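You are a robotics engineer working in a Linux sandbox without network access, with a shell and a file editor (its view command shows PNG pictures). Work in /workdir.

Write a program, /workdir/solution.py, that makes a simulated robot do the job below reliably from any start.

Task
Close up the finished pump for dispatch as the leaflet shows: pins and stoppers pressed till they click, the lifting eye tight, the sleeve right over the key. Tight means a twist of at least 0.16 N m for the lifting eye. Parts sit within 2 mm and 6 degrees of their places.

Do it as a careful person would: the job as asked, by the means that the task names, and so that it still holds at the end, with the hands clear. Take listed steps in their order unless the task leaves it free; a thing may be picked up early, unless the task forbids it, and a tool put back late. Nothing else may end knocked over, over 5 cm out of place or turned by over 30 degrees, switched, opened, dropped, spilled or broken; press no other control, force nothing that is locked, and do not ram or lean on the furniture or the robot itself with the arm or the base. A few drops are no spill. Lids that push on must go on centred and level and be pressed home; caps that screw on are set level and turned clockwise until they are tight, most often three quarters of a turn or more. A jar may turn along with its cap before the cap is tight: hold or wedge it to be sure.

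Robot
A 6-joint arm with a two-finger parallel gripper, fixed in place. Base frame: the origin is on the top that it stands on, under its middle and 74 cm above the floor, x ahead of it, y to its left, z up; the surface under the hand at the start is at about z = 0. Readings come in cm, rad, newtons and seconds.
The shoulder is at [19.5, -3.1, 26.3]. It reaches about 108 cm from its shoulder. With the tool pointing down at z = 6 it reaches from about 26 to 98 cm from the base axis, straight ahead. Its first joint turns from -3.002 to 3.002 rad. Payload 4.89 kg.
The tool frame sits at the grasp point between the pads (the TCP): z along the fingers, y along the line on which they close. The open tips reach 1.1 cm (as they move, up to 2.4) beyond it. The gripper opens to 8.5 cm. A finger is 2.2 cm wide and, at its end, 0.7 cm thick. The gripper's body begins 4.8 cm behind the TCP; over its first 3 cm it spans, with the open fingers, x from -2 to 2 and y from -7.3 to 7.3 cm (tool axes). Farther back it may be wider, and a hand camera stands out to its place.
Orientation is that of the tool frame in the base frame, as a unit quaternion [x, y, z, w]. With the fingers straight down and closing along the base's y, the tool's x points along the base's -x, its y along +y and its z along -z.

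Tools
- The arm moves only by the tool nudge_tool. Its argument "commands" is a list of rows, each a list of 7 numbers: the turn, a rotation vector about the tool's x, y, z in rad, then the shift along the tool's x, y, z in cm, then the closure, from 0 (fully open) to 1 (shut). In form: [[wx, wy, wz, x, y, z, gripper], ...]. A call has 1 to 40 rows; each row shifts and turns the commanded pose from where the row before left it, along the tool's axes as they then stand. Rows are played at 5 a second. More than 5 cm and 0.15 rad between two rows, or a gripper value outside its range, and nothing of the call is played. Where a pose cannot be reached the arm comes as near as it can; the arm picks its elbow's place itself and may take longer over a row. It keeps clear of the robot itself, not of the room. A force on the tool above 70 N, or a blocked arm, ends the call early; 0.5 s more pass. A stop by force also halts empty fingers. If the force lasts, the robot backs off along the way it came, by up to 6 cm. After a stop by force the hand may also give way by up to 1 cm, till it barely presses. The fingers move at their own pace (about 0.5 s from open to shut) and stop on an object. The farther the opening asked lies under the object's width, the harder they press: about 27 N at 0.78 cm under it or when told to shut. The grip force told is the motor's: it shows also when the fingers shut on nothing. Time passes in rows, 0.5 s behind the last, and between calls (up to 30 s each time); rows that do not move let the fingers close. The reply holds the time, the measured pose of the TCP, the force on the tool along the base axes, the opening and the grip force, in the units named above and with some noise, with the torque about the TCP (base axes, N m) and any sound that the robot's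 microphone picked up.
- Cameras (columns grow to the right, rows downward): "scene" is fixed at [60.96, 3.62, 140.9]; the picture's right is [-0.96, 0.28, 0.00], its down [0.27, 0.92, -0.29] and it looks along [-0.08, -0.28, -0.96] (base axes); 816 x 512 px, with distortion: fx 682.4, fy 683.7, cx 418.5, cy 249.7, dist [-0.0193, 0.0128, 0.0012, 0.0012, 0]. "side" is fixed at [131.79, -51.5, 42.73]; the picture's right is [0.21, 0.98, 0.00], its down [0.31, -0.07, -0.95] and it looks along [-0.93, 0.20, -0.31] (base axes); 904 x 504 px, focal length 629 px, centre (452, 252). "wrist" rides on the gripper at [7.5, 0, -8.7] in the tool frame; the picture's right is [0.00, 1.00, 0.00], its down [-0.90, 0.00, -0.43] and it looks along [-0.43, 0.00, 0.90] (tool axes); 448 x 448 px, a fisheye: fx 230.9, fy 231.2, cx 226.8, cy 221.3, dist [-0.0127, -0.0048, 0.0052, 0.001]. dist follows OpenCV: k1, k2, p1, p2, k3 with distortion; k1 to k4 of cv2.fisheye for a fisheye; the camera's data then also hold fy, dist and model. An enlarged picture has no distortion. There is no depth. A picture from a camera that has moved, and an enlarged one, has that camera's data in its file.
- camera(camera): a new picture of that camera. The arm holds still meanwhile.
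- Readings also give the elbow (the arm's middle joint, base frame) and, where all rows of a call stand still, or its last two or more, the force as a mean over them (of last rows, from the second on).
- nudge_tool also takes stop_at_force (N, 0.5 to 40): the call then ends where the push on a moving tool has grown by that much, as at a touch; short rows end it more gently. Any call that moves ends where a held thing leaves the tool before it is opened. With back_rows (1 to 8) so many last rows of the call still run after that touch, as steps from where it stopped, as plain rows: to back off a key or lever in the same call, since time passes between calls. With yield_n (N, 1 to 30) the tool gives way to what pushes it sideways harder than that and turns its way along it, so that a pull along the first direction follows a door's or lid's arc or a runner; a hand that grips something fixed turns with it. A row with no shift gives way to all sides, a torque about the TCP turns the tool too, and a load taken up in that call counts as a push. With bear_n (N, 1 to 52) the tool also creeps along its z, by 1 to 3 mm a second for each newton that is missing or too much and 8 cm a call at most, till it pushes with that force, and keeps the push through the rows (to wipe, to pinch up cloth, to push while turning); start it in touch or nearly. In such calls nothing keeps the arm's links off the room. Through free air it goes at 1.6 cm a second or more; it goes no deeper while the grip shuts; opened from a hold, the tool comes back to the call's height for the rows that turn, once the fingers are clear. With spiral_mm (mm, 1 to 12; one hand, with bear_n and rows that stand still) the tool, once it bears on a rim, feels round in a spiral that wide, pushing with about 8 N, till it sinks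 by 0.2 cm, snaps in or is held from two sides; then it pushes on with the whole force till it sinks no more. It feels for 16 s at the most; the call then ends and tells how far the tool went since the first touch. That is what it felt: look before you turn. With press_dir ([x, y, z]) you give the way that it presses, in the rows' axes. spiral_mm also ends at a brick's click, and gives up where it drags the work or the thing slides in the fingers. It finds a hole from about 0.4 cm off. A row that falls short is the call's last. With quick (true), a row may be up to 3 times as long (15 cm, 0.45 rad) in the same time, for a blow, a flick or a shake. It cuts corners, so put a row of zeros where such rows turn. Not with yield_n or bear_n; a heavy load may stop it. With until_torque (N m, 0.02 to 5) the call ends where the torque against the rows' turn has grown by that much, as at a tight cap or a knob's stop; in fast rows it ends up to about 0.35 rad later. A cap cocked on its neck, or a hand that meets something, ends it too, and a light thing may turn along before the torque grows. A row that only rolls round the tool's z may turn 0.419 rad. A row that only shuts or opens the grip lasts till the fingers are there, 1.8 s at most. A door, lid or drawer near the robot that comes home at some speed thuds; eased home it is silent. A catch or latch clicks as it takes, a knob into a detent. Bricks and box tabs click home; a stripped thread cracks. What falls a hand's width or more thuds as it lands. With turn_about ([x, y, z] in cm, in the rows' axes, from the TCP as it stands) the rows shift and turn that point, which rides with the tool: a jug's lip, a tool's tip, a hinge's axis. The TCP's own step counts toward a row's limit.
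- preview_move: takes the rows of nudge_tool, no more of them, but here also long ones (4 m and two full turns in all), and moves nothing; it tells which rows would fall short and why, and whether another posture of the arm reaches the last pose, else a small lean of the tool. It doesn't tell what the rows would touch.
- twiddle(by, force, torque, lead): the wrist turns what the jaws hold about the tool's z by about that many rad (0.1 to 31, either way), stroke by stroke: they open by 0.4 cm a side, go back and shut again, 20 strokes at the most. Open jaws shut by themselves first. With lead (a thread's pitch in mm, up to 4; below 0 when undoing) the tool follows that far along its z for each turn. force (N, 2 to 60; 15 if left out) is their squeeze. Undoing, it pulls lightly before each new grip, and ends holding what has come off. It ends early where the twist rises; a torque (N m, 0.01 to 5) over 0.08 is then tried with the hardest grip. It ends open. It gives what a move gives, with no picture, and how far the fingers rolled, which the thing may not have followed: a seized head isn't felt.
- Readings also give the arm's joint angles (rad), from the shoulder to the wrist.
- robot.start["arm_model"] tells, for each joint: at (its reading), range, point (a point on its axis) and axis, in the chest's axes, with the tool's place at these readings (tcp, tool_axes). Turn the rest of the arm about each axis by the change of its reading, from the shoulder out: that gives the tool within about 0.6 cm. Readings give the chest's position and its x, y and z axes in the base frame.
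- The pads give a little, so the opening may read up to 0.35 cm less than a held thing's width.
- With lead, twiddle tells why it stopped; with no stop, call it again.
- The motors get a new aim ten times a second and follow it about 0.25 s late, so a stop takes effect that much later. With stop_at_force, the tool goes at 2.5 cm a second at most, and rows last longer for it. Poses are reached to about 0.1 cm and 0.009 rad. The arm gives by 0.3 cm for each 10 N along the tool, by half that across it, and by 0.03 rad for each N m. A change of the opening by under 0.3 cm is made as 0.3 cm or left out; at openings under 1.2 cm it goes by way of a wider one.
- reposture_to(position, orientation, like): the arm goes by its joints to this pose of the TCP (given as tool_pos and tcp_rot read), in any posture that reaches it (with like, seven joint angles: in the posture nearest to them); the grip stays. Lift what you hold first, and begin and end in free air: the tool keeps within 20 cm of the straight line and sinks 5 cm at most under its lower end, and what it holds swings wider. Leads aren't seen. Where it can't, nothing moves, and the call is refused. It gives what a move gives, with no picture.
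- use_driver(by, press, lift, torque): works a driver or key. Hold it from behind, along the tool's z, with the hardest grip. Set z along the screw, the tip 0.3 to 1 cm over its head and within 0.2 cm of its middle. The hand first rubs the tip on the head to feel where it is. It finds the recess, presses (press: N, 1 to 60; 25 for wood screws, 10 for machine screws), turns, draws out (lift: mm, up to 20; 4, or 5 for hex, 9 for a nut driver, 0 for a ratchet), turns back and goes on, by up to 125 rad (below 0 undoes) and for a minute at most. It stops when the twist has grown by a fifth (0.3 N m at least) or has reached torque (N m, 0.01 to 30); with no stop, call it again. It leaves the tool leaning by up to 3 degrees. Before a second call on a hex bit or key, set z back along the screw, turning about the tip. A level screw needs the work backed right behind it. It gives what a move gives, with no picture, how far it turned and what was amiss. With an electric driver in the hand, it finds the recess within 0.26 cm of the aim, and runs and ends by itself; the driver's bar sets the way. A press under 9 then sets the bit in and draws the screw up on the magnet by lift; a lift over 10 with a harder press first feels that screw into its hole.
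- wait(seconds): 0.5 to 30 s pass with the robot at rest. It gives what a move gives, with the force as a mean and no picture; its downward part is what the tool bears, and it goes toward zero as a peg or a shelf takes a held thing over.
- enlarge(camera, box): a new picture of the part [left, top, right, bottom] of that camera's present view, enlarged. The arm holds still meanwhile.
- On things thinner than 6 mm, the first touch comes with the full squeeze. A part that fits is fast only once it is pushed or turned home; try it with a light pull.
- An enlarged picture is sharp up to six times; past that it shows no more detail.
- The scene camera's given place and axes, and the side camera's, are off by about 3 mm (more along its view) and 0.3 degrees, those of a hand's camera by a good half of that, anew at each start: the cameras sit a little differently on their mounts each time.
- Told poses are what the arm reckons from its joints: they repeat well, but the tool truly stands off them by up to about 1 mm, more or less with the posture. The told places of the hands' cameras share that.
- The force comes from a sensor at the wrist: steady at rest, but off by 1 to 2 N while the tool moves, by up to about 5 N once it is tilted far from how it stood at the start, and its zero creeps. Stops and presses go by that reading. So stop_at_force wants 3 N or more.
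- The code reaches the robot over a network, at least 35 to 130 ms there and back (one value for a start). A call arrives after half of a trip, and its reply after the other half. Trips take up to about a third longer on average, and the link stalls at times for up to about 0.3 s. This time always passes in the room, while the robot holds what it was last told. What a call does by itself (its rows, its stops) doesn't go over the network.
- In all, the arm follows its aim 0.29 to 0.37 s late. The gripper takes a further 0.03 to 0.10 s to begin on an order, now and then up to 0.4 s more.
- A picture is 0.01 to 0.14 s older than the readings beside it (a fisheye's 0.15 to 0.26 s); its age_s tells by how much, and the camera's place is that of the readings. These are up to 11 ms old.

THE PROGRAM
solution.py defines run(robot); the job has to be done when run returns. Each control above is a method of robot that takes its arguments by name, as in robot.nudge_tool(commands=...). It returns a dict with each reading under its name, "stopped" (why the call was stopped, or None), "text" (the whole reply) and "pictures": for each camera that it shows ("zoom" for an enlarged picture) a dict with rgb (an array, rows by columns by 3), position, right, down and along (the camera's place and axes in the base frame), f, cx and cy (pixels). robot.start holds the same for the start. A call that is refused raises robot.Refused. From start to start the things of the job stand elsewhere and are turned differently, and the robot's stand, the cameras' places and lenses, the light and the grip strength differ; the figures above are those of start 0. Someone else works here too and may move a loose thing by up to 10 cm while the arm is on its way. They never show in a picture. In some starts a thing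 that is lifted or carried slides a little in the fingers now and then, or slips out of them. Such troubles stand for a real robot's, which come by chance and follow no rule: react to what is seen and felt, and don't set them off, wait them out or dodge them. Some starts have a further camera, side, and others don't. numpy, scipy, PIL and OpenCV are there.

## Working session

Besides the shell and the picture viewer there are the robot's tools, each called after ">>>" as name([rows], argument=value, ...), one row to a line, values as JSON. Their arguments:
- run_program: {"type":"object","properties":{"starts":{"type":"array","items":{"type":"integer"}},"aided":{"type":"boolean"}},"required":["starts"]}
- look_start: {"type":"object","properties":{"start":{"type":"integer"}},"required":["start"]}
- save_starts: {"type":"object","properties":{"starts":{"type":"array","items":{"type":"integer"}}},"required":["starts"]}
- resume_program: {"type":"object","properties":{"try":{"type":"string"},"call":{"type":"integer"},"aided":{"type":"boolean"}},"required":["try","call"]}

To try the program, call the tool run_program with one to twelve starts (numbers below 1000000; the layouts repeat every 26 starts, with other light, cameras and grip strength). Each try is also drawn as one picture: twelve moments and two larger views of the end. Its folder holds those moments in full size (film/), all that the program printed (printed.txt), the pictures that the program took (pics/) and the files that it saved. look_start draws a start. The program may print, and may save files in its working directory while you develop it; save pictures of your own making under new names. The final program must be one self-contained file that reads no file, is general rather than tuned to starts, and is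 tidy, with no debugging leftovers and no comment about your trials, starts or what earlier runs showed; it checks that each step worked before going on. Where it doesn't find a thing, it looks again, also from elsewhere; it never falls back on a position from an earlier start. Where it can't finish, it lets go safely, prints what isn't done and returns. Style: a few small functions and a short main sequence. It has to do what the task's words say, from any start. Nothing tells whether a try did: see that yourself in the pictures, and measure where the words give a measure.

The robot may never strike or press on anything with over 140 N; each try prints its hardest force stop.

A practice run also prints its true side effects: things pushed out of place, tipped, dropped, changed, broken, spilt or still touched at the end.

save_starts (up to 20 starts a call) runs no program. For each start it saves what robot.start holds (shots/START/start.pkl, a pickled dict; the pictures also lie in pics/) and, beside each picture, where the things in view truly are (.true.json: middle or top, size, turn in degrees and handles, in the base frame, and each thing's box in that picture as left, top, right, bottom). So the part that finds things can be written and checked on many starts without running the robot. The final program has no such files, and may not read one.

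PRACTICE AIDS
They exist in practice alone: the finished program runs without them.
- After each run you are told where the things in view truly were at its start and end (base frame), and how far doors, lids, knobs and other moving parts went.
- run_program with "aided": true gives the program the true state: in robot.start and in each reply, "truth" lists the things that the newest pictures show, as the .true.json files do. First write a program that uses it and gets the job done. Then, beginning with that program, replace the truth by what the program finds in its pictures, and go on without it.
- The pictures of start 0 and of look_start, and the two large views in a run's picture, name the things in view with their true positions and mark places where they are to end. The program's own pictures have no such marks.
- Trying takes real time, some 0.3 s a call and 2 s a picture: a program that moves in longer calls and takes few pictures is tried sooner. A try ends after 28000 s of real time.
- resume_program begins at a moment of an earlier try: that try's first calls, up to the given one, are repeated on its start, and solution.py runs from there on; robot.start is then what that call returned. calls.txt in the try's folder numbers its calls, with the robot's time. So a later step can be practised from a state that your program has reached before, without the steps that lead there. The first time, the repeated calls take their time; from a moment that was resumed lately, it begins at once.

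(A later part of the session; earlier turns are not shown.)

```bash
cd /workdir && ls && wc -l src/*.py && cat build.sh && cat src/a_geometry.py src/b_models.py
```

```text
__pycache__
build.sh
cal12.pkl
cal6.pkl
cl.py
cv.py
dev.py
dims.py
ed.py
ef.py
eye.pkl
fix.pkl
lay.pkl
lay.py
leaf12.pkl
lg.py
mk.py
nt.sh
old
pics
q.py
runs
sh.py
shots
solution.py
sq.py
src
start0
t1.py
t10.py
t11.py
t12.py
t13.py
t14.py
t15.py
t16.py
t17.py
t18.py
t19.py
t2.py
t20.py
t21.py
t22.py
t23.py
t24.py
t25.py
t26.py
t27.py
t28.py
t29.py
t3.py
t30.py
t31.py
t4.py
t5.py
t6.py
t7.py
t8.py
t9.py
tools.py
v
vw.py
x
zs.py
  175 src/a_geometry.py
  103 src/b_models.py
  258 src/c_vision.py
  187 src/d_body.py
  108 src/e_arm.py
  142 src/f_parts.py
  150 src/g_plan.py
  358 src/h_find.py
  383 src/i_skills.py
 1864 total
#!/bin/bash
# build.sh [extra files]: concatenates the modules (and development extras) into solution.py
cd /workdir; cat src/[a-w]_*.py "$@" > solution.py; python -m py_compile solution.py && wc -l solution.py
"""Closes up the pump as its leaflet shows: seals, covers, pins, stoppers, eye, key and sleeve.

Things are found by fitting their outlines to pictures.  Grasps and paths are chosen against a
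model of the bench and of the arm, and each part is set in by feel and then looked at.
Lengths are in cm, angles in rad and forces in N.  A pose is a 4 x 4 matrix.
"""
import itertools
import math
from contextlib import suppress
from dataclasses import dataclass, field

import cv2
import numpy as np
from numpy.linalg import inv, norm
from scipy.optimize import least_squares
from scipy.sparse.csgraph import shortest_path
from scipy.spatial.transform import Rotation

X, Y, Z = np.eye(3)
PI = math.pi


class Setback(Exception):
    """A step did not work; the message tells how."""


# ---------------------------------------------------------------- geometry

def pose(place=(0, 0, 0), turn=(0, 0, 0)):
    result = np.eye(4)
    result[:3, :3] = cv2.Rodrigues(np.array(turn, float))[0]
    result[:3, 3] = place
    return result


def frame(x, z, place):
    """The pose at place with these x and z axes."""
    return np.vstack([np.column_stack([x, np.cross(z, x), z, place]), [0, 0, 0, 1]])


def spins(count):
    """So many poses, evenly turned about z."""
    return np.array([pose(turn=2 * PI * i / count * Z) for i in range(count)])


def apply(poses, points):
    return points @ poses[..., :3, :3].swapaxes(-1, -2) + poses[..., None, :3, 3]


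def unit(vectors):
    return vectors / (norm(vectors, axis=-1, keepdims=True) + 1e-12)


def turn_between(a, b):
    """The rotation vector from pose a to pose b, in a's axes."""
    return Rotation.from_matrix(a[:3, :3].T @ b[:3, :3]).as_rotvec()


def grid(reach, step):
    """Level offsets within a disc."""
    ticks = step * np.arange(-(reach // step), reach // step + 1)
    return np.array([(x, y, 0) for x in ticks for y in ticks if math.hypot(x, y) <= reach])


def loop(half_x, half_y, corner, z):
    """A closed line round a rectangle with rounded corners."""
    angles = np.arange(4)[:, None] * PI / 2 + np.linspace(0, PI / 2, 13)
    x = np.array([[1], [-1], [-1], [1]]) * (half_x - corner) + corner * np.cos(angles)
    y = np.array([[1], [1], [-1], [-1]]) * (half_y - corner) + corner * np.sin(angles)
    points = np.column_stack([x.ravel(), y.ravel(), np.full(x.size, z)])
    return np.vstack([points, points[:1]])


def circle(radius, z, x=0.0, y=0.0):
    return loop(radius, radius, radius, z) + (x, y, 0)


@dataclass
class Block:
    """A rectangle with rounded corners, drawn out along the z of its frame."""
    half_x: float
    half_y: float
    corner: float
    bottom: float
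    top: float
    at: np.ndarray = field(default_factory=pose)
    bore: float = 0.0
    bevel: float = 0.0

    def distance(self, points):
        local = apply(inv(self.at), points)
        x = abs(local[:, 0]) - self.half_x + self.corner
        y = abs(local[:, 1]) - self.half_y + self.corner
        across = np.hypot(x.clip(0), y.clip(0)) + np.maximum(x, y).clip(None, 0) - self.corner
        if self.bore:
            across = np.maximum(across, self.bore - np.hypot(local[:, 0], local[:, 1]))
        along = np.maximum(self.bottom - local[:, 2], local[:, 2] - self.top)
        return np.hypot(across.clip(0), along.clip(0)) + np.maximum(across, along).clip(None, 0)

    def lines(self):
        """The block's rims, and its upright edges as tubes: (points, tube radius) for each."""
        a, b, r, cut = self.half_x, self.half_y, self.corner, self.bevel
        rims = [loop(a, b, r, self.bottom + cut), loop(a, b, r, self.top - cut)]
        if cut:
            rims += [loop(a - cut, b - cut, max(r - cut, 0), z) for z in (self.bottom, self.top)]
        if self.bore:
            rims += [circle(self.bore, z) for z in (self.bottom + cut, self.top - cut)]
        corners = sorted({(i * (a - r), j * (b - r)) for i in (-1, 1) for j in (-1, 1)})
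        tubes = [np.array([(x, y, self.bottom + cut), (x, y, self.top - cut)]) for x, y in corners]
        return [(apply(self.at, p), 0) for p in rims] + [(apply(self.at, p), r) for p in tubes]


def rod(radius, bottom, top, **more):
    return Block(radius, radius, radius, bottom, top, **more)


class Shape:
    """Solid blocks and the lines that show in a picture; grain is the size of a telling detail."""

    def __init__(self, grain, drawn=(), plain=(), lines=(), tubes=()):
        self.grain, self.blocks = grain, [*drawn, *plain]
        corners = np.vstack([points for block in self.blocks for points, _ in block.lines()])
        self.centre = (corners.min(0) + corners.max(0)) / 2
        self.radius = norm(corners - self.centre, axis=1).max()
        self.corners = corners
        self.skin = corners[np.unique(corners // (self.radius / 3), axis=0, return_index=True)[1]]
        strokes = [line for block in drawn for line in block.lines()]
        strokes += [(np.array(line, float), 0) for line in lines] + list(tubes)
        self.marks = np.vstack([np.empty((0, 7)), *(self.marks_along(*s) for s in strokes)])

    def marks_along(self, points, radius):
        """Evenly spaced rows of place, direction and signed tube radius along a line."""
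        run = np.r_[0, np.cumsum(norm(np.diff(points, axis=0), axis=1))]
        count = max(1, round(run[-1] / min(0.35, 1.5 * self.grain)))
        stops = (np.arange(count) + 0.5) * run[-1] / count
        before, after = (np.column_stack([np.interp(stops + step, run, c) for c in points.T])
                         for step in (-0.04, 0.04))
        marks = np.hstack([(before + after) / 2, unit(after - before)])
        return np.vstack([np.c_[marks, np.full(count, r)] for r in sorted({radius, -radius})])


@dataclass(eq=False)
class Thing:
    """A shape at a pose."""
    name: str
    shape: Shape
    pose: np.ndarray

    @property
    def centre(self):
        return apply(self.pose, self.shape.centre[None])[0]

    def at(self, new_pose):
        return Thing(self.name, self.shape, new_pose)


def distances(things, points, limit):
    """How far each point is from the nearest thing, up to limit; negative inside."""
    flat = points.reshape(-1, 3)
    result = np.full(len(flat), float(limit))
    low, high = flat.min(0, initial=np.inf), flat.max(0, initial=-np.inf)
    for thing in things:
        centre, reach = thing.centre, thing.shape.radius + limit
        if norm(centre - centre.clip(low, high)) < reach:
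            near = np.flatnonzero(((flat - centre) ** 2).sum(1) < reach ** 2)
            local = (flat[near] - thing.pose[:3, 3]) @ thing.pose[:3, :3]
            for block in thing.shape.blocks:
                result[near] = np.minimum(result[near], block.distance(local))
    return result.reshape(points.shape[:-1])


def first_hit(start, end, things):
    """Where the line from start to end first meets one of the things; its end if it meets none."""
    points = np.linspace(start, end, 200)
    return points[[*np.flatnonzero(distances(things, points, 1) < 0), -1][0]]


# ---------------------------------------------------------------- the things of the job
# A part's frame lies in the face on which it is seated, with z pointing out of its seat.

TOP = 13.2                                            # the pump's upper faces
KEYWAY, SMALL_PORT, BOSS, LARGE_PORT, VENTS = -13.25, -4.85, 0.75, 7.15, 13.55    # along its x
LARGE_HOLES = [(x, y) for x in (-1.8, 1.8) for y in (-3.5, 3.5)]
SMALL_HOLES = [(0, -2.9), (0, 2.9)]
PIN_HOLES = ([(LARGE_PORT + x, y) for x, y in LARGE_HOLES]
             + [(SMALL_PORT + x, y) for x, y in SMALL_HOLES])
STOPPER_HOLES = [(VENTS, -2.1), (VENTS, 2.1)]
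RACK_HOLES = [(x, y) for x in (-5.7, -1.9, 1.9) for y in (-2, 2)]
AXLE = pose(6.2 * Z, PI / 2 * Y)                      # z runs along the shaft
EYE_RING = pose(2.2 * Z, PI / 2 * Y)
BOARD = pose(-9.65 * Y, math.radians(62) * X)         # the leaflet's leaning face


def pump_shape():
    large, small, boss, vents = (pose(x * X) for x in (LARGE_PORT, SMALL_PORT, BOSS, VENTS))
    discs = [(2, -10.92), (3.98, -9.85), (5.78, -9.37), (5.78, -8.35)]
    return Shape(
        0.35,
        drawn=[rod(1.5, -15.82, -10.9, at=AXLE, bevel=0.1)],
        plain=[rod(1.95, -10.9, -9.9, at=AXLE), rod(3.9, -9.9, -9.3, at=AXLE),
               rod(5.75, -9.35, -8.3, at=AXLE), rod(5.3, -8.3, 15.8, at=AXLE),
               Block(2.95, 4.74, 0.8, 7, TOP, large, bore=2.5), rod(1.52, 9, TOP, at=boss),
               Block(2.35, 4.04, 0.8, 7, TOP, small, bore=1.8),
               Block(1.35, 3.55, 0.8, 9, TOP - 0.1, vents),
               *(Block(1.5, 5.9, 0, 0, 2, pose(x * X)) for x in (-6.5, 11))],
        lines=[apply(large, loop(2.95, 4.74, 0.8, TOP)), apply(small, loop(2.35, 4.04, 0.8, TOP)),
               apply(vents, loop(1.35, 3.55, 0.8, TOP - 0.1)), loop(2.05, 0.55, 0, 7.6) + KEYWAY * X,
               circle(2.5, TOP, LARGE_PORT), circle(1.78, TOP - 0.5, LARGE_PORT),
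               circle(1.8, TOP, SMALL_PORT), circle(1.08, TOP - 0.5, SMALL_PORT),
               circle(1.52, TOP, BOSS), circle(0.49, TOP, BOSS),
               *(circle(0.44, TOP, *hole) for hole in PIN_HOLES),
               *(circle(0.68, TOP - 0.1, *hole) for hole in STOPPER_HOLES),
               *(apply(AXLE, circle(*disc)) for disc in discs)])


def leaflet_shape():
    rows = [[(-20, v, 0), (20, v, 0)] for v in (1, 14.2, 27.3)]
    columns = [[(u, 1, 0), (u, 27.3, 0)] for u in range(-20, 21, 8)]
    return Shape(0.45, plain=[Block(21, 15, 0, -1, 0, BOARD @ pose(15 * Y)),
                              Block(21, 3, 0, 0, 18, pose(7 * Y))],
                 lines=[apply(BOARD, np.array(line)) for line in rows + columns])


def seal_shape(radius, squashed=1.0):
    return Shape(0.1, [rod(radius, 0.05, 0.42, bore=radius - 0.55, at=np.diag([1, squashed, 1, 1]))])


def cover_shape(half_x, half_y, spigot, holes):
    return Shape(0.15, [Block(half_x, half_y, 0.8, 0, 0.5, bevel=0.07), rod(1, 0.35, 2.1, bevel=0.15)],
                 [rod(spigot, -0.8, 0)],
                 [circle(spigot - 0.1, -0.8), *(circle(0.43, z, *hole) for hole in holes for z in (0, 0.43))],
                 [(np.outer([-0.7, 0], Z), spigot)])


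def plug_shape(head, high, shank, long, cut):
    """A head on a shank, each given by its radius and length, and cut back at its free end."""
    return Shape(0.08, [rod(head, 0, high - cut)],
                 [rod(head - cut, 0, high), rod(shank, cut - long, 0), rod(shank - cut, -long, 0)],
                 [circle(head - cut, high), circle(shank - cut, -long)],
                 [(np.outer([cut - long, 0], Z), shank)])


def eye_shape():
    """Its ring looks the same whichever way the shank points, and so is only dotted."""
    dots = apply(EYE_RING @ spins(18), np.array([(1.45, -0.05, 0), (1.45, 0.05, 0)]))
    return Shape(0.1, [rod(0.46, -1.25, 0), rod(1.2, 0, 0.3)],
                 [rod(1.8, -0.3, 0.3, at=EYE_RING, bore=1.15), rod(0.98, 0.3, 0.5), rod(0.75, 0.3, 0.7)],
                 [circle(0.75, 0.7)], [(dot, 0.43) for dot in dots])


def sleeve_shape():
    blocks, corners = [], spins(16)[np.arange(1, 18, 2) % 16, :3, 0] / math.cos(PI / 8)
    lines = [circle(2.2, 0), *([2.5 * corner + 0.1 * Z, 2.5 * corner + 6.2 * Z] for corner in corners[:8])]
    for flat, cut in ((2.5, 0.1), (2.4, 0)):          # the body, and its ends within their bevels
        blocks += [Block(flat, flat * math.tan(PI / 8), 0, cut, 6.3 - cut, at) for at in spins(8)[:4]]
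        lines += [flat * corners + z * Z for z in (cut, 6.3 - cut)]
    return Shape(0.15, plain=blocks, lines=lines)


MOUTH = Shape(0.15, plain=[rod(2.2, 0, 0.1)], lines=[circle(2.2, 0)])       # the sleeve's open end
SHAPES = {
    'pump': pump_shape(),
    'leaflet': leaflet_shape(),
    'rest': Shape(0.2, [Block(8.5, 3, 0.2, 0, 0.35), Block(0.75, 2.7, 0, 0, 1.35, pose(-5.2 * X)),
                        Block(0.7, 2, 0, 0, 1.35, pose(1.2 * X)),
                        Block(1.4, 0.45, 0, 0, 1.35, pose(6.2 * X))]),
    'rack': Shape(0.2, [Block(7.7, 3.8, 0.2, 0, 2.1)],
                  lines=[circle(0.44, 2.1, *hole) for hole in [*RACK_HOLES, (5.7, 0)]]),
    'large seal': seal_shape(2.4),
    'small seal': seal_shape(1.7),
    'large cover': cover_shape(2.8, 4.6, 1.7, LARGE_HOLES),
    'small cover': cover_shape(2.2, 3.9, 1.0, SMALL_HOLES),
    'pin': plug_shape(0.7, 1.2, 0.375, 1.6, 0.14),
    'stopper': plug_shape(0.98, 1.4, 0.64, 0.8, 0.1),
    'eye': eye_shape(),
    'key': Shape(0.1, [Block(2, 0.5, 0.2, 0, 0.9, bevel=0.05)]),
    'sleeve': sleeve_shape(),
}
```

```bash
cd /workdir && cat src/c_vision.py src/d_body.py
```

```text
# ---------------------------------------------------------------- fitting outlines to pictures

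def blurred(numbers, blur):
    real, imag = (cv2.GaussianBlur(np.float32(p), (0, 0), blur) for p in (numbers.real, numbers.imag))
    return real + 1j * imag


class Picture:
    """An undistorted picture and its camera's pose (x to the right, y down, z ahead)."""

    def __init__(self, shot, camera_pose, screens=()):
        self.pose, self.focal, self.middle = camera_pose, shot['f'], np.array([shot['cx'], shot['cy']])
        self.rgb = shot['rgb'].astype(np.float32)
        self.smooth, self.size = cv2.GaussianBlur(self.rgb, (0, 0), 0.8), np.array(self.rgb.shape[1::-1])
        self.screens = list(screens)                  # parts of the robot that hide things
        self.fields = {}

    @property
    def eye(self):
        return self.pose[:3, 3]

    def project(self, points):
        local = (points - self.eye) @ self.pose[:3, :3]
        return self.middle + self.focal * local[..., :2] / local[..., 2:].clip(1e-3)

    def shows(self, points, border=3):
        pixels = self.project(points)
        return ((pixels > border) & (pixels < self.size - border)).all(-1)

    def place_of(self, pixels, height):
        """The points at this height that these pixels show."""
        rays = np.c_[(pixels - self.middle) / self.focal, np.ones(len(pixels))] @ self.pose[:3, :3].T
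        return self.eye + rays * (height - self.eye[2]) / rays[:, 2:].clip(None, -1e-3)

    def pixels_per_cm(self, place):
        return self.focal / max((place - self.eye) @ self.pose[:3, 2], 1)

    def blueness(self, points):
        column, row = self.project(points).clip(0, self.size - 1).astype(int).T
        red, _, blue = np.log(self.smooth[row, column] + 10).T
        return np.median(blue - red)

    def hidden(self, points, things):
        """Which points lie behind the things or behind the robot's own parts."""
        steps = np.r_[0.1 * 1.45 ** np.arange(8), np.arange(2, 24, 0.7)]
        rays = points[:, None] + unit(self.eye - points)[:, None] * steps[:, None]
        return distances([*things, *self.screens], rays, 0).min(1) < -0.02

    def edge_field(self, blur):
        """For each pixel the edge's direction as a doubled angle, near length 1 where it is clear."""
        blur = 0.8 * 1.2 ** max(0, round(math.log(blur / 0.8, 1.2)))
        if blur not in self.fields:
            smooth = cv2.GaussianBlur(np.log(self.rgb + 20), (0, 0), blur)
            slope = cv2.Sobel(smooth, -1, 1, 0) + 1j * cv2.Sobel(smooth, -1, 0, 1)
            doubled = blurred((slope ** 2).sum(2), 0.6 * blur) * (blur / 8) ** 2
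            faint = max(0.012 ** 2, 4 * np.median(abs(doubled[::4, ::4])))
            self.fields[blur] = np.pad((doubled / (abs(doubled) + faint))[1:-1, 1:-1], 1)
        return self.fields[blur]


def outline(things, picture, screens=(), most=1000):
    """The visible bits of the things' outlines, each as two points close together."""
    bits = []
    for thing in things:
        marks = thing.shape.marks[::1 + len(thing.shape.marks) // most]
        points, along = apply(thing.pose, marks[:, :3]), marks[:, 3:6] @ thing.pose[:3, :3].T
        points += marks[:, 6:] * unit(np.cross(along, picture.eye - points))
        bits.append(np.stack([points - 0.01 * along, points + 0.01 * along], 1))
    bits = np.concatenate(bits)
    return bits[~picture.hidden(bits.mean(1), [*things, *screens])]


def shown(bits, picture):
    return bits[picture.shows(bits[:, 0])]


def normals_of(pixel_pairs):
    """Each bit's normal in the picture, and how much it counts, foreshortened as it is."""
    along = pixel_pairs[:, 1] - pixel_pairs[:, 0]
    lengths = norm(along, axis=1)
    return unit(along[:, ::-1] * (-1, 1)), lengths / lengths.max(initial=1e-9)


def agreement(bits, picture, edges, offsets=np.zeros((1, 3))):
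    """How well the outline, moved by each offset, follows the edges, taking its weakest direction."""
    normals, weights = normals_of(picture.project(bits))
    pixels = picture.project(bits[:, 0] + offsets[:, None]).clip(0, picture.size - 1).astype(int)
    follows = (edges[pixels[..., 1], pixels[..., 0]] * (normals @ (1, -1j)) ** 2).real
    shares = weights[:, None] * (0.05 + (normals @ spins(12)[:6, :2, 0].T) ** 2)
    return (follows @ shares / (shares.sum(0) + 1)).min(1)


def placed(thing, picture, offsets, blur, screens=()):
    """The thing, moved by the offset with which it follows the picture's edges best: (match, thing)."""
    edges = picture.edge_field(blur * picture.pixels_per_cm(thing.centre))
    scores = agreement(outline([thing], picture, screens, 200), picture, edges, offsets)
    return scores.max(), thing.at(pose(offsets[scores.argmax()]) @ thing.pose)


def surest(sightings):
    return max(sightings, key=lambda sighting: sighting[0])


def distinct(sightings):
    """The things of these (match, thing), the surest first, leaving out repeats."""
    things = []
    for _, thing in sorted(sightings, key=lambda sighting: -sighting[0]):
        if all(norm(thing.centre - other.centre) > thing.shape.radius for other in things if other.name == thing.name):
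            things.append(thing)
    return things


def search(guesses, picture, offsets, blur, screens=()):
    """Of these alike things, each moved by any of the offsets, the one that fits best."""
    return surest(placed(guess, picture, offsets, blur, screens) for guess in guesses)[1]


def nearest_edges(picture, pixel_pairs, reach):
    """For each bit of outline the clearest edge within reach pixels: place, normal and weight."""
    middles, (normals, weights) = pixel_pairs.mean(1), normals_of(pixel_pairs)
    steps = np.arange(-reach - 1, reach + 1.01, 0.5)
    path = (middles[:, None] + steps[:, None] * normals[:, None] - 0.5).astype(np.float32)
    colours = cv2.remap(picture.smooth, path, None, cv2.INTER_LINEAR, borderMode=cv2.BORDER_REPLICATE)
    slope = norm(colours[:, 2:] - colours[:, :-2], axis=2)
    left, here, right, steps = slope[:, :-2], slope[:, 1:-1], slope[:, 2:], steps[2:-2]
    peaks = (here >= left) * (here >= right) * here
    best = np.arange(len(peaks)), (peaks * np.exp(-0.7 * (steps / reach) ** 2)).argmax(1)
    between = (left - right)[best] / (2 * (left - 2 * here + right)[best] - 1e-6)
    offsets = steps[best[1]] + 0.5 * between.clip(-1, 1)
    return middles + offsets[:, None] * normals, normals, weights * ((peaks[best] - 2) / 8).clip(0, 1)


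def align(things, pictures, pivot, slack, reach, screens=()):
    """The motion that fits the things, as one body, to the pictures, from up to reach away.

    slack holds the likely errors: shift and turn in the pivot's axes.
    """
    basis = np.diag(slack)[np.array(slack) > 0]
    views = [(p, shown(outline(things, p, screens), p)) for p in pictures]
    views = [(p, bits) for p, bits in views if len(bits) > 5]

    def motion(amounts):
        return pivot @ pose(*np.split(amounts @ basis, 2)) @ inv(pivot)

    def drawn(amounts):
        return [picture.project(apply(motion(amounts), bits)) for picture, bits in views]

    amounts = np.zeros(len(basis))
    first = reach * pictures[0].pixels_per_cm(pivot[:3, 3])
    for pixels in np.geomspace(max(first, 2), 2, 6) if views else ():
        found = [nearest_edges(p, pairs, pixels) for (p, _), pairs in zip(views, drawn(amounts))]
        places, normals, weights = map(np.concatenate, zip(*found))
        weights *= min(1, 12 * len(views) / (weights.sum() + 1e-9))        # their errors go together
        trials = amounts + np.vstack([0 * amounts, 0.01 * np.eye(len(basis))])
        misses = np.array([((np.concatenate(drawn(t)).mean(1) - places) * normals).sum(1) for t in trials])
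        slopes, change = (misses[1:] - misses[0]) / 0.01, 0 * amounts
        for sharpness in range(2, 10):
            left = (misses[0] + change @ slopes) / max(0.7, pixels / sharpness)
            weighted = slopes * weights / (1 + left ** 2) ** 2
            change = -np.linalg.solve(weighted @ slopes.T + np.eye(len(basis)),
                                      weighted @ misses[0] + amounts)
        amounts = amounts + change
    return motion(amounts)


def match(thing, picture, screens=()):
    """How surely the picture shows the thing just where it is taken to be: 0 to 1."""
    blur = 0.4 * thing.shape.grain * picture.pixels_per_cm(thing.centre)
    bits, unscreened = (shown(outline([thing], picture, hiding), picture) for hiding in (screens, ()))
    seen = min(1, 1.6 * len(bits) / (len(unscreened) + 1))
    return seen * agreement(bits, picture, picture.edge_field(blur))[0]


def refined(thing, picture, pivot, slack, reach, screens=()):
    """The thing, aligned with the picture: (match, thing)."""
    thing = thing.at(align([thing], [picture], pivot, slack, reach, screens) @ thing.pose)
    return match(thing, picture, screens), thing


def agreed(thing, pictures, slack, reach, screens):
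    """The thing, aligned with all the pictures at once: (mean match, thing)."""
    thing = thing.at(align([thing], pictures, pose(thing.centre), slack, reach, screens) @ thing.pose)
    return np.mean([match(thing, picture, screens) for picture in pictures]), thing


def best_of(guesses, picture, reach, screens=()):
    """The best of these guesses, slid and turned on its support to fit the picture: (match, thing)."""
    fits, grain = [], guesses[0].shape.grain
    for blur in (grain, 0.4 * grain):
        thing = search(guesses, picture, grid(reach, 2 * blur), blur, screens)
        slack = [3 * grain, 3 * grain, 0.01, 0, 0, 0.15]
        fits.append(refined(thing, picture, pose(thing.centre), slack, 3 * blur, screens))
        guesses, reach = [fits[0][1]], 4 * grain
        if fits[0][0] < 0.15:
            break
    return surest(fits)


# ---------------------------------------------------------------- where to try an outline

def tinted(hue, spread):
    """A cue for this hue (0 is red, blue a quarter turn on), against the bench's grey."""
    def cue(picture, scale):
        logs = np.log(cv2.blur(picture.rgb, (3, 3)) + 10)
        red, green, blue = np.moveaxis(logs - np.percentile(logs[::4, ::4], 70, axis=(0, 1)), 2, 0)
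        tint = red - green + 1j * (blue - green)
        return (abs(tint) > 0.3) & (abs(np.angle(tint * np.exp(-1j * hue))) < spread)
    return cue


def speck(sign, contrast, level):
    """A cue for what is narrow, and lighter (sign 1) or darker (-1) than the bench round it."""
    def cue(picture, scale):
        logs = np.log(cv2.GaussianBlur(sign * (sign * picture.rgb).min(2), (0, 0), 0.1 * scale) + 10)
        logs = sign * (logs - np.percentile(logs[::4, ::4], 60))
        disc = cv2.getStructuringElement(cv2.MORPH_ELLIPSE, (int(1.2 * scale) * 2 + 1,) * 2)
        return (cv2.morphologyEx(logs, cv2.MORPH_TOPHAT, disc) > contrast) & (logs > level)
    return cue


RED, ORANGE, YELLOW, BLUE = tinted(0, 0.35), tinted(-0.72, 0.3), tinted(-1.4, 0.35), tinted(2, 0.5)
PALE, DARK = speck(1, 0.08, -0.2), speck(-1, 0.25, 0.2)


def shiny(picture, scale):
    return PALE(picture, scale) | DARK(picture, scale)


def blue_areas(picture):
    return cv2.morphologyEx(np.uint8(BLUE(picture, 1)), cv2.MORPH_CLOSE, np.ones((7, 7)))


def blue_islet(picture, scale):
    """A cue for small blue areas that lie wholly in the picture, as no part of a bin does."""
    _, labels, boxes, _ = cv2.connectedComponentsWithStats(blue_areas(picture))
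    within = ((boxes[:, :2] > 0) & (boxes[:, :2] + boxes[:, 2:4] < picture.size)).all(1)
    return (within & (boxes[:, 4] < 300 * scale ** 2))[labels]


def detailed(picture, scale):
    """A cue for where edges of several directions lie close together."""
    edges = picture.edge_field(1)
    return 2 * (cv2.GaussianBlur(abs(edges), (0, 0), 4) - abs(blurred(edges, 4)))


def spots(picture, shape, cue, height):
    """Places where the cue suggests a thing of this shape's size, the likeliest first."""
    scale = picture.pixels_per_cm(picture.place_of(picture.size[None] / 2, height)[0])
    shrink = max(1, shape.radius * scale / 10)
    signs = cv2.resize(np.float32(cue(picture, scale)), None, fx=1 / shrink, fy=1 / shrink,
                       interpolation=cv2.INTER_AREA)
    signs, pixels = cv2.GaussianBlur(signs, (0, 0), 4), []
    while signs.max() > 0.2:
        pixels.append(cv2.minMaxLoc(signs)[3])
        cv2.circle(signs, pixels[-1], 9, 0, -1)
    return picture.place_of((np.reshape(pixels, (-1, 2)) + 0.5) * shrink, height)


# ---------------------------------------------------------------- the robot's body

SHOULDER = np.array([6.0, 0.0, 26.3])
UPPER_ARM, FOREARM, SIDESTEP, WRIST, HAND = 42.5, 39.2, 13.4, 10.0, 24.2
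JOINT_RANGE = np.array([[-2.9, -1.6, 0.16, -1.1, 0.35, -3.0], [2.9, 1.9, 2.8, 4.7, 2.79, 3.0]])
BRUSH = 0.35                      # how far a finger may nudge a neighbour aside, if it must
HAND_CAMERA = frame(Y, unit(np.array([-0.43, 0, 0.903])), (7.5, 0, -8.7))
STAND = Thing('stand', Shape(1, plain=[Block(13.75, 17, 0, 6.5, 10, pose((0.75, -4.5, 0))),
                                       rod(11, 0, 10), rod(2.5, 10, 120, at=pose((-10, -16.5, 0)))]),
              pose())


def links(angles):
    """For rows of joint angles: tool poses, the arm's left, and its elbow, knuckle and wrist."""
    q = angles.T[:, :, None]
    out = np.cos(q[0]) * X + np.sin(q[0]) * Y
    left = np.cross(Z, out)

    def lean(angle):
        return np.sin(angle) * out + np.cos(angle) * Z

    elbow = SHOULDER + UPPER_ARM * lean(q[1])
    knuckle = elbow + FOREARM * lean(q[1] + q[2])
    pitch = q[1] + q[2] - q[3]
    ahead = lean(pitch + PI / 2)
    wrist = knuckle + SIDESTEP * left + WRIST * ahead
    z = np.cos(q[4]) * left - np.sin(q[4]) * lean(pitch)
    x = -np.cos(q[5]) * ahead - np.sin(q[5]) * np.cross(z, ahead)
    tool = np.tile(np.eye(4), (len(z), 1, 1))
    tool[:, :3] = np.stack([x, np.cross(z, x), z, wrist + HAND * z], 2)
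    return tool, left, elbow, knuckle, wrist


@np.errstate(invalid='ignore')
def joints(tool):
    """Joint angles for tool poses, in the posture with the elbow up; NaN where out of reach."""
    tool = np.reshape(tool, (-1, 4, 4))
    x, z = tool[:, :3, 0], tool[:, :3, 2]
    wrist = tool[:, :3, 3] - HAND * z - SHOULDER
    base = np.arctan2(wrist[:, 1], wrist[:, 0]) - np.arcsin(SIDESTEP / norm(wrist[:, :2], axis=1))
    out = np.outer(np.cos(base), X) + np.outer(np.sin(base), Y)
    pitch = np.arctan2(-(z * out).sum(1), -z[:, 2])
    ahead = np.cos(pitch)[:, None] * out - np.outer(np.sin(pitch), Z)
    knuckle = wrist - WRIST * ahead
    far, high = (knuckle * out).sum(1), knuckle[:, 2]
    elbow = np.arccos((far ** 2 + high ** 2 - UPPER_ARM ** 2 - FOREARM ** 2) / (2 * UPPER_ARM * FOREARM))
    shoulder = np.arctan2(far, high) - np.angle(UPPER_ARM + FOREARM * np.exp(1j * elbow))
    sway = np.arccos((z * np.cross(Z, out)).sum(1))
    roll = np.arctan2(-(x * np.cross(z, ahead)).sum(1), -(x * ahead).sum(1))
    return np.column_stack([base, shoulder, elbow, shoulder + elbow - pitch, sway, roll])


def tip_reach(opening):
    """How far the fingertips reach beyond the tool point."""
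    return 1.1 + 5.71 * (math.sqrt(1 - (opening / 11.42 - 0.1028) ** 2) - 0.7668)


def hand_balls(opening, held=None):
    """Balls (x, y, z, radius) that cover the hand, and what it holds, in the tool's frame."""
    tip, shut, inner = tip_reach(max(opening - 1, 0)), 1 - opening / 8.5, opening / 2
    knuckle = np.array([6.2 - 0.7 * shut ** 2, 2.35 * shut - 8.75])
    finger = [(x * (0.8 if y > 1 else 1.1), inner + y, tip - back, 0) for x in (-1, -0.33, 0.33, 1)
              for y, back in ((0, 0), (0.7, 0), (1.35, 0.4), (0, 1), (0.6, 0.8), (1.35, 1.3), (0, 2), (1.35, 2.3))]
    finger += [(x, *yz, 1.0) for x in (-0.6, 0.6)
               for yz in np.linspace((inner + 2.5, tip - 5.1), knuckle, 4)]
    finger += [(x, *yz, 0.9) for x in (-1.2, 1.2)
               for yz in np.linspace((inner + 0.8, tip - 4.4), (1.5, -7.7), 3)]
    finger += [(0, 2, -6.8, 2.2), (-4.2, 0.5, -8.6, 1.9), (-4.2, 0.5, -11, 1.9)]
    body = [(8.2, 0, -9.5, 2.4), (5.5, 0, -11, 2), *((0, 0, -back, 4.4) for back in range(11, 29, 3))]
    load = [(*point, 0.2) for point in apply(held.pose, held.shape.skin)] if held else []
    return np.array([*finger, *(np.array(finger) * (1, -1, 1, 1)), *body, *load])


def fingers(tool, opening):
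    """The two fingers and the palm as a thing that hides what is behind it."""
    tip = tip_reach(opening)
    blocks = [Block(half_x, thick, 0, -12, tip - back, pose(side * (opening / 2 + thick) * Y))
              for half_x, thick, back in ((1.2, 0.7, -0.05), (2, 1.6, 3.5)) for side in (-1, 1)]
    return Thing('fingers', Shape(1, plain=[*blocks, Block(2, 7.3, 0, -20, -4.8)]), tool)


def rod_distances(points, start, end):
    """From points (pose, ball, 3) to one line for each pose."""
    way, offsets = (end - start)[:, None], points - np.reshape(start, (-1, 1, 3))
    share = ((offsets * way).sum(2) / (way ** 2).sum(2)).clip(0, 1)
    return norm(offsets - share[..., None] * way, axis=2)


def gaps(angles, hand, things):
    """For each row of joint angles, each ball's gap to the things, to the bench and to the arm."""
    tool, left, elbow, knuckle, wrist = links(angles)
    bend, side = knuckle + SIDESTEP * left, 13.8 * left
    outer = np.concatenate([np.linspace(knuckle - left, bend + left, 5, axis=1),
                            np.linspace(bend, wrist, 3, axis=1)[:, 1:]], 1)
    inner = np.concatenate([np.linspace(elbow, knuckle, 9, axis=1)[:, :-1],
                            np.linspace(elbow, SHOULDER + 0 * side, 7, axis=1)[:, :-2] + side[:, None]], 1)
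    balls = np.concatenate([apply(tool, hand[:, :3]), outer, inner], 1)
    radii = np.r_[hand[:, 3], [5] * 7, [6] * 13]
    bulky = np.flatnonzero(radii[:-13] > 0.5)
    to_arm = [rod_distances(balls[:, bulky], start, end) - radius for start, end, radius in (
        (SHOULDER - 16 * Z, SHOULDER + 0 * side, 9), (SHOULDER, SHOULDER + 1.09 * side, 9),
        (SHOULDER + side, elbow + side, 7.5))]
    to_forearm = rod_distances(balls[:, bulky], elbow, knuckle) - 6 + 99 * (bulky >= len(hand))
    housings = 1.8 * (np.arange(len(radii)) >= len(hand))
    return (distances(things, balls, 10) - radii - housings, balls[..., 2] - radii,
            np.min([*to_arm, to_forearm], 0) - radii[bulky])


def crowding(tools, hand, things):
    """For each tool pose, how awkward it is for the arm; infinite where it can't be taken."""
    angles = joints(tools)
    spare = np.minimum(angles - JOINT_RANGE[0], JOINT_RANGE[1] - angles)
    fit = np.flatnonzero((spare > 0).all(1))
    cost = np.full(len(angles), np.inf)
    if len(fit):
        to_things, to_bench, to_arm = gaps(angles[fit], hand, things)
        bulk = np.r_[hand[:, 3].clip(0, 1), np.ones(to_things.shape[1] - len(hand))]
        nearest = np.minimum(to_things, to_bench)
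        clear = (nearest > -BRUSH * (bulk == 0)).all(1) & (to_arm.min(1) > 0)
        cost[fit] = np.where(clear, 0, np.inf) + (
            np.exp(-to_things.clip(0) / 0.35) @ bulk ** 0.5 + np.exp(-to_bench.clip(0) / 0.35) @ bulk
            + 20 * (0.08 - nearest.min(1)).clip(0)
            + 3 * np.exp(-to_arm.min(1).clip(0) / 1.5) + np.exp(-spare[fit] / 0.12).sum(1))
    return cost.reshape(np.shape(tools)[:-2])


# ---------------------------------------------------------------- paths

def raised(tool, up, back=0.0):
    return pose(up * Z) @ tool @ pose(-back * Z)


def sweep(start, end):
    """Joint angles from start to end, about a row of commands apart."""
    tools = links(np.linspace(start, end, 9))[0]
    steps = [max(norm(b[:3, 3] - a[:3, 3]) / 4.4, norm(turn_between(a, b)) / 0.135)
             for a, b in zip(tools, tools[1:])]
    return np.linspace(start, end, math.ceil(8 * max(steps)) + 2)


def stopovers(start, goal):
    """Joint angles through which a path may lead: above and behind its ends, and high up."""
    ends = joints([start, goal])
    between = links(np.linspace(*ends, 5))[0]
    tools = [raised(tool, up, back) for tool in (start, goal)
             for up, back in ((4, 0), (0, 6), (9, 0), (9, 9), (16, 0), (0, 16), (28, 0))]
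    tools += [raised(tool, up) for tool in between[1:4] for up in (7, 14, 24)]
    aloft = [(q[0], shoulder, 1.65 - shoulder, 1.65, PI / 2, q[5])
             for q in np.linspace(*ends, 3) for shoulder in (0.0, 0.3)]
    angles = np.vstack([joints(tools), aloft])
    return np.vstack([ends, angles[((angles > JOINT_RANGE[0]) & (angles < JOINT_RANGE[1])).all(1)]])


def clear_order(nodes, hand, things, needed):
    """The shortest chain of joint angles from the first node to the second that keeps these gaps."""
    lengths = 0.1 + norm((nodes[:, None] - nodes) * (1.3, 1.5, 1, 0.6, 0.6, 0.3), axis=2)
    checked = set()
    while (before := shortest_path(lengths, indices=0, return_predecessors=True)[1])[1] >= 0:
        order = [1]
        while order[0]:
            order.insert(0, before[order[0]])
        unchecked = set(zip(order, order[1:])) - checked
        if not unchecked:
            return nodes[order]
        for a, b in unchecked:
            angles = np.linspace(nodes[a], nodes[b], 2 * len(sweep(nodes[a], nodes[b])))
            if all(gap.min() > least for gap, least in zip(gaps(angles, hand, things), needed)):
                checked.add((a, b))
            else:
                lengths[a, b] = lengths[b, a] = 0
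    return None


def route(start, goal, hand, things):
    """Tool poses that lead from start to goal clear of everything."""
    nodes = stopovers(start, goal)
    if np.isnan(nodes).any():
        raise Setback('a place is out of reach')
    spare = np.column_stack([gap.min(1) for gap in gaps(nodes, hand, things)])
    for wanted in ((1.6, 5, 2), (0.6, 1, 0.5)):       # gaps to things, to the bench and to the arm
        needed = np.minimum(wanted, spare[:2].min(0) - 0.15)
        chain = clear_order(nodes[(spare > needed).all(1)], hand, things, needed)
        if chain is not None:
            return [tool for a, b in zip(chain, chain[1:]) for tool in links(sweep(a, b))[0]]
    raise Setback('there is no clear way')
```

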